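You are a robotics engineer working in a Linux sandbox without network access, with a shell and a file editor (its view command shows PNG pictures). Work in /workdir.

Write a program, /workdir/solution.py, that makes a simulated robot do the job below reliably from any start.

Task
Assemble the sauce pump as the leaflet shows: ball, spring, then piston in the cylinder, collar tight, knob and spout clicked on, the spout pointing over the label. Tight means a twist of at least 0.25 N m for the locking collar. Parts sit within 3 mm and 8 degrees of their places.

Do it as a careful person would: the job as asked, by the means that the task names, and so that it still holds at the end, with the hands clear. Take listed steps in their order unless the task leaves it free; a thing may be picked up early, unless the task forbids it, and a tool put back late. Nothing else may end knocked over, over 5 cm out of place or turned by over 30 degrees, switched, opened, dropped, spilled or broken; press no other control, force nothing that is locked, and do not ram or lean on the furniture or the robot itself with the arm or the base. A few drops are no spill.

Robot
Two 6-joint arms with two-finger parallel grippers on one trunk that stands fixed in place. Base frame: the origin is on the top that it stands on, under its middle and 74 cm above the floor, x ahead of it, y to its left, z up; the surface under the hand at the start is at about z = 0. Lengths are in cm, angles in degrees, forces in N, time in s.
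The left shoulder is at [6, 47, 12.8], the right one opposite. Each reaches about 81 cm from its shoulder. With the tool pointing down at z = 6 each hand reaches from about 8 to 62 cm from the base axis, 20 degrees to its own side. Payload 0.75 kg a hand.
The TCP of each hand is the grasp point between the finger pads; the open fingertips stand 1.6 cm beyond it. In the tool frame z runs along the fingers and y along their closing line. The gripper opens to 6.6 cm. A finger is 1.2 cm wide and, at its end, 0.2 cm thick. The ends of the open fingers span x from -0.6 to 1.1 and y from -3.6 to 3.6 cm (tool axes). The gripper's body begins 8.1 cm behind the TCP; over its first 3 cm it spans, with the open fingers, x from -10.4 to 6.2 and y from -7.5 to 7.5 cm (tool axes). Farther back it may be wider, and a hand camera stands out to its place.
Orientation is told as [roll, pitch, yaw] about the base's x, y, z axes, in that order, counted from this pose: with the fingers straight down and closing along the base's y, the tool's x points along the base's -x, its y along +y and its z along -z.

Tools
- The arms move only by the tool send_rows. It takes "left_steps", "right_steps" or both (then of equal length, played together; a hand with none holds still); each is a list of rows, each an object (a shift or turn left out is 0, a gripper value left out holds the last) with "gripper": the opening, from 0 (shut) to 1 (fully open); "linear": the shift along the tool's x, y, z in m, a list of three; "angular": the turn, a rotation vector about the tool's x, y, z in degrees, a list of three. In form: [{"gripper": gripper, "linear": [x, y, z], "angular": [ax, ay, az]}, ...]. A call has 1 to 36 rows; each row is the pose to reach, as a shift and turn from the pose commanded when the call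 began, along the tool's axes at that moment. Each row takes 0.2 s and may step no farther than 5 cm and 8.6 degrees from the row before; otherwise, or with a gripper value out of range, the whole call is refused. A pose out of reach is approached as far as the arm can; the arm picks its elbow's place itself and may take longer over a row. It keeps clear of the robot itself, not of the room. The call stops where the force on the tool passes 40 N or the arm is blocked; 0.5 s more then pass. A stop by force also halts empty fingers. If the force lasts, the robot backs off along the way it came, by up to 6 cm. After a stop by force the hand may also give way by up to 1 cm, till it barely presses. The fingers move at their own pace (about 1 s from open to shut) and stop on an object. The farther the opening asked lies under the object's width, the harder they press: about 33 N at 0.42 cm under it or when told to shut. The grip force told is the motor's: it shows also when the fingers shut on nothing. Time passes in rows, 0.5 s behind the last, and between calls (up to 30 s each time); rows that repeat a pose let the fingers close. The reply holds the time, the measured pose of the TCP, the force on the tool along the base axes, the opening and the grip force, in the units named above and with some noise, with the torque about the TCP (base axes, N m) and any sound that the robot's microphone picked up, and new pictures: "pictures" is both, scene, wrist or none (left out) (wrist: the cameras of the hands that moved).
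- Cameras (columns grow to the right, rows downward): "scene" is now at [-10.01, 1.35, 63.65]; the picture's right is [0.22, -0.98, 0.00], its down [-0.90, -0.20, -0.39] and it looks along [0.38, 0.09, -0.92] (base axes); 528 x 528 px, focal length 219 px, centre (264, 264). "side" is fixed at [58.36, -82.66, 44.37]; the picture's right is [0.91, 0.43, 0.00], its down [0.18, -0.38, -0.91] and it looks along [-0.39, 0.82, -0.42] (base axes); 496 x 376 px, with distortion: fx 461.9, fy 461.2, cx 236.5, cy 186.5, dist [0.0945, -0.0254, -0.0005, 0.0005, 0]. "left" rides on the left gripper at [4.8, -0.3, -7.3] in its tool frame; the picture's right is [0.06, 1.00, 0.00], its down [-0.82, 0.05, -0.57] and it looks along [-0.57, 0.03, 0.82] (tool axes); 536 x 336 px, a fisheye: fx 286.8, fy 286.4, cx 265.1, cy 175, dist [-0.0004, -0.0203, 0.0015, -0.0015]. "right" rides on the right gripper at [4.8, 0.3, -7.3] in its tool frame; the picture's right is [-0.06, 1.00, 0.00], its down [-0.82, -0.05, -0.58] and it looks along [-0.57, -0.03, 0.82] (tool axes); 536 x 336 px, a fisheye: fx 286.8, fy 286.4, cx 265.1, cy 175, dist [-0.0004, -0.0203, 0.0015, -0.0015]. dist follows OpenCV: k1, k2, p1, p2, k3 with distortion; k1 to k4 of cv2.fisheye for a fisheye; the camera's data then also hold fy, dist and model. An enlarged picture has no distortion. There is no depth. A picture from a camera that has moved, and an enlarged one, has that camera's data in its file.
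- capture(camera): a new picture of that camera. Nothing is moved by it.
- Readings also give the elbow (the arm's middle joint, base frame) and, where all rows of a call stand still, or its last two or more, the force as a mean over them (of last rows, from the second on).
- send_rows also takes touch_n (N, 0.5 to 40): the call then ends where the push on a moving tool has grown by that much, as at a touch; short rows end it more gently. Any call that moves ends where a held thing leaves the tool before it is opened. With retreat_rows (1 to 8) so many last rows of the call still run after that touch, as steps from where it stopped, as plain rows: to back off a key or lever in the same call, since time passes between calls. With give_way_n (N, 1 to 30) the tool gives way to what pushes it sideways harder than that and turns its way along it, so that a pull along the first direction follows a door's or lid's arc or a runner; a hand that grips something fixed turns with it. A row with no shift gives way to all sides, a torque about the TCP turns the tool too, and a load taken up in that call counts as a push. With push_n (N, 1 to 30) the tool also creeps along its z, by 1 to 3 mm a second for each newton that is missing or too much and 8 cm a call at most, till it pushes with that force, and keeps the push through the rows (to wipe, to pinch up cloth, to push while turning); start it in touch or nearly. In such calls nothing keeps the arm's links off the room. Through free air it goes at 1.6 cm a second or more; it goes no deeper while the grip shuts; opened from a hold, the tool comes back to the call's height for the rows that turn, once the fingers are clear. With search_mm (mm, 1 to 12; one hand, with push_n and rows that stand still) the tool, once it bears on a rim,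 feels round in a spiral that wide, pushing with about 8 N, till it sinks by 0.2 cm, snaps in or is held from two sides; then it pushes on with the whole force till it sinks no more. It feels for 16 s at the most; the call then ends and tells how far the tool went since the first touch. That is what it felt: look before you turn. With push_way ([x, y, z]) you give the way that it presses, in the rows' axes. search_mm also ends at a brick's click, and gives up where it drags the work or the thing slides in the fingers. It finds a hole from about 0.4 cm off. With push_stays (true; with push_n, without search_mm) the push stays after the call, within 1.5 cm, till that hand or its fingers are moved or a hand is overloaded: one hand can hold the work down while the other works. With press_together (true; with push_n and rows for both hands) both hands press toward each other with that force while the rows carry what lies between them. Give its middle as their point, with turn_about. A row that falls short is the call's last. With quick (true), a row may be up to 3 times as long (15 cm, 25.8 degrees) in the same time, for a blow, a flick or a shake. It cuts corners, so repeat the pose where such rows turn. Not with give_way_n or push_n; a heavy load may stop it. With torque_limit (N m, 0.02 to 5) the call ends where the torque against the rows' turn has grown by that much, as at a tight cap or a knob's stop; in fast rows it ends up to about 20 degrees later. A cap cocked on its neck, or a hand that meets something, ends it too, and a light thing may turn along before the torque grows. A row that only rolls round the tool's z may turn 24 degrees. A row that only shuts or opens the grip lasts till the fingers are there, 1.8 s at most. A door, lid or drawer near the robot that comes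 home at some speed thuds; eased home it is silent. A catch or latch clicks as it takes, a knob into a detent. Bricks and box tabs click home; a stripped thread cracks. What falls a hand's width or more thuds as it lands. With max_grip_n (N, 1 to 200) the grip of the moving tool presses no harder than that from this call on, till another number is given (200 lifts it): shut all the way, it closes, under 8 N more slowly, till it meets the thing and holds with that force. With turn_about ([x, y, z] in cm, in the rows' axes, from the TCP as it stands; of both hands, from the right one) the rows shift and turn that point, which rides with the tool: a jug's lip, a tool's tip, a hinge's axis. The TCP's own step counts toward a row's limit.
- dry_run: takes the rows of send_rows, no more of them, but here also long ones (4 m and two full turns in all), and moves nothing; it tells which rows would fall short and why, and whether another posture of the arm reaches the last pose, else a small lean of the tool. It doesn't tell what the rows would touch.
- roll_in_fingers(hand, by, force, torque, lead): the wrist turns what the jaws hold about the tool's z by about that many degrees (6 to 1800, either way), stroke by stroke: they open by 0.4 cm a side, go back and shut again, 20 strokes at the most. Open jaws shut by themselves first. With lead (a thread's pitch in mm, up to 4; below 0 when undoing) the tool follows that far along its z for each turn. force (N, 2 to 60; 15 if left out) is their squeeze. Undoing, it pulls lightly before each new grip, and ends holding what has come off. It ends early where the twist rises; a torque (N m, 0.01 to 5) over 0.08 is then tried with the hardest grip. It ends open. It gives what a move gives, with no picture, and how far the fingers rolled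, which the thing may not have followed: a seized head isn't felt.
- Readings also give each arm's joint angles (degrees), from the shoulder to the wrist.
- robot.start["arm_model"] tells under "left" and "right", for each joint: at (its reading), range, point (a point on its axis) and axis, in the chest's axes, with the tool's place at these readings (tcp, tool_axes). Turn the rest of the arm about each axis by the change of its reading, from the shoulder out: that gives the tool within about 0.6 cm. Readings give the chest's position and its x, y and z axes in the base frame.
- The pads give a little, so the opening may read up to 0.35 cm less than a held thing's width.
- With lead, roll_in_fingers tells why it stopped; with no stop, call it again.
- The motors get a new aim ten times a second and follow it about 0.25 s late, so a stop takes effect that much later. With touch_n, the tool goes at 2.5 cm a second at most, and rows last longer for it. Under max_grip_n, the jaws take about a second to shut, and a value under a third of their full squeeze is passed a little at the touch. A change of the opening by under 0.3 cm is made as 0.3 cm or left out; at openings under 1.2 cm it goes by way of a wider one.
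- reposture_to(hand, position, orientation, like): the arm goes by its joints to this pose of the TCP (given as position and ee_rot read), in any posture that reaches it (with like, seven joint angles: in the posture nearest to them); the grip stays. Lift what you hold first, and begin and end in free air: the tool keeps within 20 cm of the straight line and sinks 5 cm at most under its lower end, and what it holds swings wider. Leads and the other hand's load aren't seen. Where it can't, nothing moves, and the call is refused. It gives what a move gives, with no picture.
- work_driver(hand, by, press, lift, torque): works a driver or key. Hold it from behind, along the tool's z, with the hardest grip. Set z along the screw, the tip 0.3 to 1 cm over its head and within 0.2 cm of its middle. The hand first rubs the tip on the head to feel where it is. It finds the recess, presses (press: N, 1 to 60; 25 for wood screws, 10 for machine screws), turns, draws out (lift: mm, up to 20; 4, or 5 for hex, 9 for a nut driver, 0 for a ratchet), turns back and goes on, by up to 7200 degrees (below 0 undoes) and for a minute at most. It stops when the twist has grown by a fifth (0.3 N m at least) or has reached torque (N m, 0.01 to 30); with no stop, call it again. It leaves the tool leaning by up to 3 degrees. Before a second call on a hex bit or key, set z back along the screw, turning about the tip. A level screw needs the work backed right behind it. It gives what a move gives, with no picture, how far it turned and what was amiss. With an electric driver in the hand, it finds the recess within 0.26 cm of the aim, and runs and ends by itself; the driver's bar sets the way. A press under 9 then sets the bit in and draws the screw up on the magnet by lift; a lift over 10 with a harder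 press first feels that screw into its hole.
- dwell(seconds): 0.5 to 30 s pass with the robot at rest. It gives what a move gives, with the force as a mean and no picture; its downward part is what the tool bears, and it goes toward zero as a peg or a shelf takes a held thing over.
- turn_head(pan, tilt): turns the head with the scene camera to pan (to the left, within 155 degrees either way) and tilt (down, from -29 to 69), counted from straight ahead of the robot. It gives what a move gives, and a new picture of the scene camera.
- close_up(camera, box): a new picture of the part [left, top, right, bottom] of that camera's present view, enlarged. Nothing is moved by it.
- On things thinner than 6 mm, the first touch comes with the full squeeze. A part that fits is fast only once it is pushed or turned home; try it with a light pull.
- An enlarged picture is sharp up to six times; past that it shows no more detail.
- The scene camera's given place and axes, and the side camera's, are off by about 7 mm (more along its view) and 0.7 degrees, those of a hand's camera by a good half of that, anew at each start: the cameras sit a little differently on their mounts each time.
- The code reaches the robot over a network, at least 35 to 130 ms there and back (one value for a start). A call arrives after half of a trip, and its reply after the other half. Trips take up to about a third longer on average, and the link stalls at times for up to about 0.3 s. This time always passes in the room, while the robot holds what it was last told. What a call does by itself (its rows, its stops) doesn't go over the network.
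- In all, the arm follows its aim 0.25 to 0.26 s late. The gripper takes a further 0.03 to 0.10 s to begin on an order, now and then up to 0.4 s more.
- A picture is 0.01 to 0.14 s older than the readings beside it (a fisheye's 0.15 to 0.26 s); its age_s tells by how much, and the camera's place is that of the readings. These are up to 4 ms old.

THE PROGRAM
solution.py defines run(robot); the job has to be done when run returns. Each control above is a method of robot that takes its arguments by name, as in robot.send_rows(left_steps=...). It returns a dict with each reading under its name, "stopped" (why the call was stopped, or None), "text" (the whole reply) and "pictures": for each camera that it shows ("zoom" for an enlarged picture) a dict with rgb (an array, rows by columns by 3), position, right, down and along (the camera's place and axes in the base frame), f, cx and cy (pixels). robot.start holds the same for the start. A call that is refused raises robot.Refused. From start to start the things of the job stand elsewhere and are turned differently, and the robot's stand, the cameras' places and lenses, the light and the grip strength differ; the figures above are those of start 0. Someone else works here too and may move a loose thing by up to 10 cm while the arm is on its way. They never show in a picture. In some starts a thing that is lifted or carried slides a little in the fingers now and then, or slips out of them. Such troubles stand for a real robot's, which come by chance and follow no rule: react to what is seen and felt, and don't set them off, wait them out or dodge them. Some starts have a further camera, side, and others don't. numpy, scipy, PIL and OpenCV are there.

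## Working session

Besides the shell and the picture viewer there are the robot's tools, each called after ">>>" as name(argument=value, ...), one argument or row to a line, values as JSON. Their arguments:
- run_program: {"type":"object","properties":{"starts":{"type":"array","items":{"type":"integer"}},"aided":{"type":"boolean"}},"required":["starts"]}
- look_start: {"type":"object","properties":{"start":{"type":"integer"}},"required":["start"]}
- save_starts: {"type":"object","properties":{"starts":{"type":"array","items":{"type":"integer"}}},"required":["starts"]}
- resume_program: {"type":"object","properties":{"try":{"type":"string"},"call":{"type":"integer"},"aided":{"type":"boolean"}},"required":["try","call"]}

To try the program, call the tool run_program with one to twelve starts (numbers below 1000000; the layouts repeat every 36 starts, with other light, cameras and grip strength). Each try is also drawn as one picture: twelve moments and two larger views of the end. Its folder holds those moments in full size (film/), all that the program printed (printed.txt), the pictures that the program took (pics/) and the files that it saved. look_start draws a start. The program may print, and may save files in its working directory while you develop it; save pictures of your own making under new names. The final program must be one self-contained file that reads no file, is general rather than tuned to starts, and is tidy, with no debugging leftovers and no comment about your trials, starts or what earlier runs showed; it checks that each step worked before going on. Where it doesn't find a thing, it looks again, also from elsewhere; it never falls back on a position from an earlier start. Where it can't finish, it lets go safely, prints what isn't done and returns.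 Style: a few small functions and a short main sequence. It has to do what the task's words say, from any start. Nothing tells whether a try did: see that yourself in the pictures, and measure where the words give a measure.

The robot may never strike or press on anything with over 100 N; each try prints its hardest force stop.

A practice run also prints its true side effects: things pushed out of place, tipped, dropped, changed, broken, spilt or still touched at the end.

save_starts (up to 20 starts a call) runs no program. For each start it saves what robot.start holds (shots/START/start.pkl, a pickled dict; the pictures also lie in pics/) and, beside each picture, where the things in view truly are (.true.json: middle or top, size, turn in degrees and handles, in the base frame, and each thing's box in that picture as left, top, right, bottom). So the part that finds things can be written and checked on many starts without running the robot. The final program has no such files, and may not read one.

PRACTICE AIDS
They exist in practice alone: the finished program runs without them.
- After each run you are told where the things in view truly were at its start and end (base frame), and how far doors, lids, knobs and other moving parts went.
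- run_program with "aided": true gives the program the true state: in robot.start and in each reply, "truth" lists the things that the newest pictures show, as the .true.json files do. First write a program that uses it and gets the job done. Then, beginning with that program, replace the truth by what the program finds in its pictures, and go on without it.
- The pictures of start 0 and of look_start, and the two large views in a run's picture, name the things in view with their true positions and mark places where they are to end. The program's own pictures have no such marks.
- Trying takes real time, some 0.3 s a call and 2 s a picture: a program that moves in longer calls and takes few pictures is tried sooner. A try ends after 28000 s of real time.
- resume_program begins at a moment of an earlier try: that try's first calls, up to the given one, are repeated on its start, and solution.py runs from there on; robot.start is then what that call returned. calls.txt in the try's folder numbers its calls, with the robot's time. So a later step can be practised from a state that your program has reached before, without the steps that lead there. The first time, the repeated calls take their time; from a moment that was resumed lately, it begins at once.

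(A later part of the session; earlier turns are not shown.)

View /workdir/v.png

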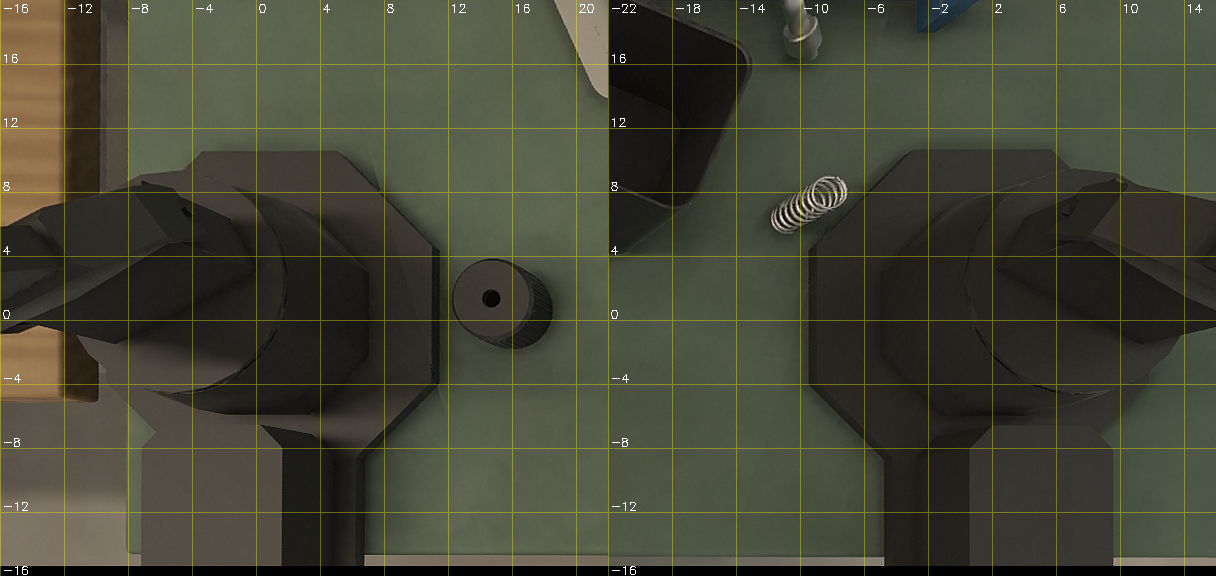

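```bash
cd /workdir; grep -v "^    #" runs/023_start7/printed.txt | cut -c1-330 | tail -22; grep -n roll_in runs/023_start7/calls.txt | cut -c1-200; grep -v "^    #" runs/024_start7/printed.txt | cut -c1-220 | tail -32
```

```text
left_ee_rot: [0.0, -0.5, 25.4]
left_ft_force: [0.6, -0.1, -0.8]
left_ft_torque: [-0.03, 0.01, -0.01]
left_width: 6.6
left_gripper_force: 0.0
left_joint angles: [-25.3, -22.6, 0.0, 107.3, 0.0, 94.8, 0.1]
left_elbow: [0.62, 44.4, 42.81]
right_position: [19.56, -2.5, 15.28]
right_ee_rot: [-0.3, -4.0, -101.7]
right_ft_force: [-2.4, -13.2, -6.8]
right_ft_torque: [0.29, 0.0, 0.08]
right_width: 6.6
right_gripper_force: 0.0
right_joint angles: [73.1, 24.8, 0.0, 69.7, -0.1, 89.5, 174.7]
right_elbow: [11.2, -29.8, 37.51]
chest position: [0.0, -0.0, 12.79]
chest axes: [[1.0, 0.0, 0.0], [0.0, 1.0, 0.0], [0.0, 0.0, 1.0]]
head pan, tilt: [-0.1, 60.0]
stopped: the force on the tool changed by as much as was asked; the commanded pose is now the measured one
fingers rolled: 1.0
strokes: 1
   truth {'stand': ([20.4, -3.0, 4.3], 60.0, 0), 'jar': ([20.5, -2.9, 5.7], -121.0, 0), 'lid': ([20.6, -2.9, 10.9], 60.0, 0), 'piston': ([19.0, -1.9, 13.9], 123.0, 0), 'collar': ([19.1, -2.0, 13.5], 23.0, 0)}
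350:350 649.7 s roll_in_fingers
352:352 688.2 s roll_in_fingers
   truth {'lid': ([20.4, -2.6, 11.0], 59.0, 1), 'collar': ([18.8, -1.6, 13.0], 56.0, 1)}
  roll -170 got -169.6 q -70.0 [-0.02  0.05  0.  ] F [-1.7, -6.4, -1.9] M [0.14, -0.02, -0.01] w 6.19 0.1 2.4 None
  roll -29.862075349354086 got -30.2 q -100.0 [0.01 0.13 0.  ] F [1.7, 6.2, 2.3] M [-0.22, 0.13, -0.08] w 6.19 0.1 1.1 None
  roll 100 got 99.2 q -1.0 [ 0.03  0.09 -0.04] F [0.5, 0.2, 1.0] M [-0.34, 0.11, 0.04] w 4.91 13.7 2.6 None
   truth {'lid': ([20.2, -2.7, 10.9], 58.0, 1), 'collar': ([18.7, -1.7, 12.9], -44.0, 1)}
  roll 100 got 100.0 q 99.0 [ 0.28 -0.21 -0.06] F [1.8, -2.7, 4.2] M [0.14, 0.08, 0.06] w 4.91 13.7 2.6 None
   truth {'lid': ([20.4, -2.6, 10.9], 59.0, 0), 'collar': ([18.8, -1.6, 12.9], -144.0, 1)}
  roll -170 got -168.8 q -70.0 [-0.11  0.11  0.01] F [1.8, 4.8, 1.4] M [-0.09, -0.03, 0.0] w 6.21 0.0 2.4 None
  roll -30.228987207270777 got -30.4 q -100.0 [-0.03 -0.01 -0.01] F [-0.5, -1.9, -1.1] M [0.2, -0.15, 0.04] w 6.21 0.1 0.9 None
   ! 46 send_rows {'stopped': 'stopped in row 8 (right hand): the torque grew by the amount asked; the commanded pose is now the measured one'}
  roll 100 got 63.4 q -37.0 [-0.05  0.16 -0.01] F [3.3, 10.3, 5.3] M [-0.27, 0.08, -0.29] w 4.86 12.7 2.4 stopped in row 8 (right hand): the torque grew by the amount asked; the commanded pose is now the measured one
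   truth {'lid': ([20.3, -2.8, 10.8], 57.0, 0), 'collar': ([18.8, -1.8, 12.8], 166.0, 0)}
   ! 47 send_rows {'stopped': 'stopped in row 4 (right hand): the torque grew by the amount asked; the commanded pose is now the measured one'}
  roll 24 got 2.4 q -35.0 [ 0.04 -0.02 -0.  ] F [2.2, 11.2, 6.4] M [-0.42, 0.26, -0.17] w 4.86 12.0 1.2 stopped in row 4 (right hand): the torque grew by the amount asked; the commanded pose is now the measured one
   truth {'stand': ([20.3, -2.9, 4.3], 59.0, 0), 'lid': ([20.3, -2.9, 10.9], 56.0, 0), 'collar': ([18.8, -1.9, 12.8], 164.0, 0)}
[-0.35, 0.22, -0.14]
   ! 49 send_rows {'stopped': 'stopped in row 3 (right hand): the torque grew by the amount asked; the commanded pose is now the measured one'}
  roll 24 got 1.4 q -34.0 [ 0.02 -0.   -0.  ] F [3.0, 10.1, 5.1] M [-0.34, 0.25, -0.21] w 4.86 12.2 1.2 stopped in row 3 (right hand): the torque grew by the amount asked; the commanded pose is now the measured one
   truth {'stand': ([20.3, -2.9, 4.3], 59.0, 0), 'lid': ([20.3, -2.9, 10.9], 56.0, 0), 'collar': ([18.8, -1.9, 12.8], 163.0, 0)}
[-0.31, 0.24, -0.11]
   ! 51 send_rows {'stopped': 'stopped in row 4 (right hand): the torque grew by the amount asked; the commanded pose is now the measured one'}
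  roll 24 got 1.5 q -32.0 [-0.01  0.04 -0.01] F [2.4, 10.7, 6.5] M [-0.33, 0.16, -0.2] w 4.88 12.5 1.3 stopped in row 4 (right hand): the torque grew by the amount asked; the commanded pose is now the measured one
   truth {'stand': ([20.3, -2.9, 4.3], 59.0, 0), 'lid': ([20.3, -2.9, 10.9], 56.0, 0), 'collar': ([18.8, -1.9, 12.8], 164.0, 0)}
[-0.31, 0.19, -0.19]
   ! 53 send_rows {'stopped': 'stopped in row 4 (right hand): the torque grew by the amount asked; the commanded pose is now the measured one'}
  roll 24 got 3.1 q -29.0 [ 0.05 -0.03  0.01] F [3.8, 10.1, 6.9] M [-0.33, 0.18, -0.24] w 4.91 12.9 1.5 stopped in row 4 (right hand): the torque grew by the amount asked; the commanded pose is now the measured one
   truth {'stand': ([20.3, -2.9, 4.3], 59.0, 0), 'lid': ([20.3, -2.9, 10.9], 56.0, 0), 'collar': ([18.8, -1.9, 12.8], 163.0, 0)}
[-0.29, 0.22, -0.2]
  roll 24 got 20.8 q -9.0 [0.1  0.07 0.01] F [2.1, 1.1, 0.3] M [-0.02, 0.05, 0.6] w 4.88 11.8 4.2 None
   truth {'stand': ([20.3, -2.9, 4.3], 59.0, 0), 'lid': ([20.3, -2.9, 10.9], 56.0, 0), 'collar': ([18.8, -1.9, 12.8], 163.0, 0)}
[0.07, 0.02, 0.58]
== checkpoint tight call 56 pics 20 clock 681.0 cpu 1
```

```bash
cd /workdir; grep -v "^right_\|^left_\|^chest\|^head" runs/025_start7/printed.txt | cut -c1-215 | tail -36; echo ======; grep -v "^    #" runs/028_start7/printed.txt | cut -c1-200 | tail -16
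```

```text
 look5 #48 l ok hand[ 0.03 -0.16  0.24 -1.06  0.07 -0.11] 0.5s piston:0.71/73[-0.16 -0.09  0.16] t0/0 cylinder:0.00/0[-0.18 -0.1   0.16] t0/0 lid:0.99/78[-0.22 -0.12  0.14] t0/0 jar:0.00/0[-0.23 -0.15  0.13] t0/0 st
    #49 l move rows2 miss[-0.19 -0.36 -0.88  1.02  0.43 -0.09] z22.32 F[7.0, -20.3, 6.2] tau[ 0.77 -1.01 -5.32] ask[ 0.89 -3.8   6.17] got[ 0.54 -2.46  5.64] w3.88
    #50 l move rows1 miss[ 0.01  0.06  0.09  0.1  -0.11 -0.08] z23.29 F[7.3, -20.2, 6.3] tau[ 0.93 -0.96 -5.38] ask[ 0.35 -1.34  0.53] got[ 0.34 -1.37  0.37] w3.88
    #51 l move rows1 miss[ 0.04  0.11  0.1  -0.1   0.12 -0.17] z22.52 F[7.2, -20.1, 6.8] tau[ 0.84 -1.12 -5.46] ask[ 0.01 -0.16  1.95] got[ 0.18 -0.35  2.08] w3.88
    #52 l sink rows1 miss[ 0.13  0.03  0.03 -0.19 -0.03  0.31] z22.00 F[1.0, -2.7, 1.6] tau[ 0.11 -0.61 -1.08] ask[-0.17  0.1   0.86] got[-0.03 -0.07  1.1 ] w3.88
    #53 l sink rows1 miss[ 0.02  0.02  0.28 -0.03 -0.15  0.01] z21.99 F[1.9, -4.1, 2.6] tau[ 0.4  -0.87 -1.59] ask[-0.14  0.13  0.31] got[-0.16  0.1  -0.17] w3.88
    #54 l sink rows1 miss[-0.06 -0.01  0.19 -0.11 -0.09  0.02] z21.90 F[3.6, -5.8, 4.7] tau[ 0.89 -1.41 -2.34] ask[0.02 0.04 0.5 ] got[-0.07 -0.06  0.29] w3.88
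    #55 l sink rows1 miss[-0.08  0.01 -0.   -0.06 -0.01 -0.01] z21.65 F[2.4, -7.0, 6.6] tau[ 0.19 -2.37 -3.16] ask[0.09 0.09 0.33] got[-0.   -0.04  0.54] w3.88
    #56 l sink rows1 miss[-0.07 -0.01 -0.1   0.03 -0.07  0.11] z21.30 F[1.7, -7.0, 5.7] tau[-0.13 -1.89 -2.78] ask[0.09 0.1  0.32] got[-0.04  0.04  0.59] w3.88
 look6 #57 l ok hand[ 0.14  0.08 -0.14  0.11 -0.05 -0.  ] 0.5s knob:0.91/178[-0.19 -0.12  0.15] t0/0 piston:0.73/50[-0.17 -0.03  0.18] t0/0 cylinder:0.00/0[-0.18 -0.06  0.18] t0/0 lid:0.93/66[-0.21 -0.11  0.16] t0/0
    #58 l move rows1 miss[-0.11 -0.05 -0.12  0.29  0.2   0.06] z20.91 F[6.3, -16.9, 4.9] tau[ 0.83 -0.73 -4.54] ask[-0.05 -0.2   0.61] got[-0.17  0.05  0.42] w3.88
    #59 l move rows1 miss[-0.07 -0.06 -0.31  0.03  0.14  0.03] z20.72 F[6.4, -19.9, 6.0] tau[ 0.53 -1.05 -5.42] ask[ 0.12 -0.25  0.19] got[ 0.05 -0.17  0.66] w3.88
    #60 l move rows1 miss[ 0.08  0.   -0.11  0.02  0.14  0.03] z20.92 F[-2.0, 0.8, -8.2] tau[-0.75  3.68  2.7 ] ask[ 0.06 -0.09 -0.48] got[ 0.21  0.02 -0.41] w3.88
    #61 l sink rows1 miss[ 0.1   0.05  0.28  0.01 -0.09 -0.19] z20.45 F[7.6, -17.9, 5.7] tau[ 1.27 -1.09 -5.15] ask[-0.15 -0.14  1.62] got[-0.03 -0.15  1.08] w3.88
    #62 l sink rows1 miss[ 0.02  0.01  0.47 -0.61 -0.14 -0.14] z20.41 F[8.0, -17.4, 8.1] tau[ 1.53 -2.36 -5.97] ask[-0.12  0.    0.98] got[-0.04 -0.41  0.82] w3.88
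left 0.984206582551419 62
 look7 #63 l ok hand[ 0.1   0.12 -0.11  0.08 -0.03  0.01] 0.3s knob:0.91/178[-0.24 -0.04  0.12] t1/1 lid:0.92/61[-0.28 -0.15  0.18] t0/0 jar:0.00/0[-0.29 -0.18  0.16] t0/0 stand:0.00/0[-0.28 -0.16  0.1 ] t0/0
   truth {'piston': ([18.8, -2.0, 13.9], 121.0, 1), 'knob': ([19.0, -1.9, 19.1], 59.0, 1)}
== checkpoint knob_on call 63 pics 9 clock 790.9 cpu 6
  push 3 8 [-0.12 -0.11  0.06 -0.53 -0.09  0.14] z 20.36 F [4.5, -14.0, 8.1] [6.7, -16.06, 8.99] [ 0.28 -2.63 -5.14] 2.5 None
   truth {'piston': ([18.8, -2.0, 13.9], 121.0, 1), 'knob': ([18.9, -1.9, 19.1], 59.0, 1)}
   ! 65 send_rows {'stopped': 'stopped in row 3 (left hand): it sank and bears again, or is held from two sides; the commanded pose is now the measured one', 'the left tool went since the first touch': [0.07, -0.45,
  push 3 3 [ 0.02 -0.48 -0.91 -1.82  0.27  0.05] z 19.45 F [0.5, 0.2, 4.9] [1.13, -3.57, 7.71] [ 0.24 -2.36 -1.57] 9.2 stopped in row 3 (left hand): it sank and bears again, or is held from two sides; the commanded 
   truth {'piston': ([19.0, -2.2, 13.9], 127.0, 3), 'knob': ([19.0, -2.4, 18.2], 59.0, 2)}
  push 8 8 [-0.04  0.01 -0.03 -0.78  0.07  0.27] z 19.42 F [3.3, -8.8, 13.5] [4.16, -9.15, 13.16] [ 0.43 -5.69 -6.01] 2.2 None
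   truth {'piston': ([19.0, -2.2, 13.9], 127.0, 3), 'knob': ([18.9, -2.4, 18.2], 59.0, 3)}
  push 12 8 [-0.04 -0.01 -0.02 -0.79 -0.14  0.05] z 19.39 F [2.6, -5.4, 17.7] [3.7, -8.08, 16.42] [ 0.55 -7.99 -6.8 ] 2.2 None
   truth {'piston': ([19.0, -2.2, 13.9], 127.0, 3), 'knob': ([18.9, -2.4, 18.2], 59.0, 3)}
   ! 68 send_rows {'heard': 'snap'}
  push 16 8 [-0.08 -0.04 -0.14 -0.87 -0.08  0.16] z 19.25 F [2.8, -5.4, 21.8] [2.88, -6.12, 20.73] [  0.61 -10.05  -8.3 ] 2.1 None
   truth {'piston': ([19.0, -2.2, 13.8], 128.0, 3), 'knob': ([18.8, -2.4, 18.1], 60.0, 5)}
  push 20 8 [-0.02 -0.03 -0.02 -0.82 -0.    0.12] z 19.23 F [1.4, -3.9, 26.7] [2.73, -4.44, 25.23] [  0.14 -12.7   -9.76] 2.2 None
   truth {'piston': ([19.0, -2.3, 13.8], 128.0, 3), 'knob': ([18.8, -2.5, 18.1], 60.0, 5)}
  push 25 8 [ 0.08 -0.03 -0.05 -1.02 -0.31  0.1 ] z 19.17 F [3.4, -2.6, 32.5] [2.7, -4.34, 30.5] [  1.4  -15.84 -11.99] 2.2 None
   truth {'piston': ([19.0, -2.3, 13.8], 128.0, 3), 'knob': ([18.9, -2.6, 18.1], 60.0, 4)}
== checkpoint knob_in call 70 pics 16 clock 813.5 cpu 6
======
   truth {'lid': ([20.5, -2.9, 10.8], 61.0, 0), 'spout': ([22.8, -7.4, 13.5], -19.0, 0)}
  roll -15 got -14.9 q -26.0 [-0.01 -0.01  0.  ] F [-0.2, -0.8, 5.8] M [0.03, 0.04, -0.05] w 1.0 23.0 1.2 None
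   truth {'lid': ([20.5, -2.9, 10.8], 61.0, 0), 'spout': ([23.6, -7.6, 13.5], -4.0, 0)}
  roll -15 got -14.8 q -40.0 [-0.02 -0.   -0.01] F [-1.0, -5.3, 2.9] M [0.38, -0.13, -0.04] w 1.0 23.0 1.2 None
   truth {'lid': ([20.5, -2.9, 10.8], 61.0, 0), 'spout': ([24.3, -7.5, 13.5], 11.0, 0)}
  roll -15 got -15.1 q -56.0 [-0.01 -0.    0.01] F [-0.3, -2.4, 7.0] M [0.02, 0.06, -0.08] w 1.0 22.9 1.1 None
   truth {'lid': ([20.5, -2.9, 10.8], 61.0, 0), 'spout': ([25.0, -7.3, 13.5], 26.0, 1)}
  roll -15 got -14.9 q -71.0 [-0.01  0.01 -0.01] F [1.0, 0.1, 8.3] M [-0.18, 0.12, -0.1] w 1.0 22.9 1.2 None
   truth {'lid': ([20.5, -2.9, 10.8], 61.0, 0), 'spout': ([25.7, -6.9, 13.5], 41.0, 1)}
  roll -15 got -15.1 q -86.0 [-0.01  0.02 -0.  ] F [-0.6, -1.9, 6.3] M [-0.06, 0.13, -0.11] w 1.0 22.8 1.2 None
   truth {'lid': ([20.5, -2.9, 10.8], 61.0, 0), 'spout': ([26.2, -6.2, 13.5], 57.0, 1)}
== checkpoint turned call 22 pics 8 clock 946.9 cpu 1
   ! 23 send_rows {'heard': 'snap'}
  push 3 8 [-0.04  0.02 -0.01  0.   -0.    0.2 ] z 16.42 F [-1.1, -2.2, 8.7] [-0.11, -1.25, 8.12] [ 0.02 -4.19 -2.13] 2.2 None
   truth {'lid': ([20.5, -2.9, 10.9], 61.0, 0), 'spout': ([26.1, -6.2, 13.5], 57.0, 1)}
== checkpoint pushed call 23 pics 9 clock 949.1 cpu 1
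```

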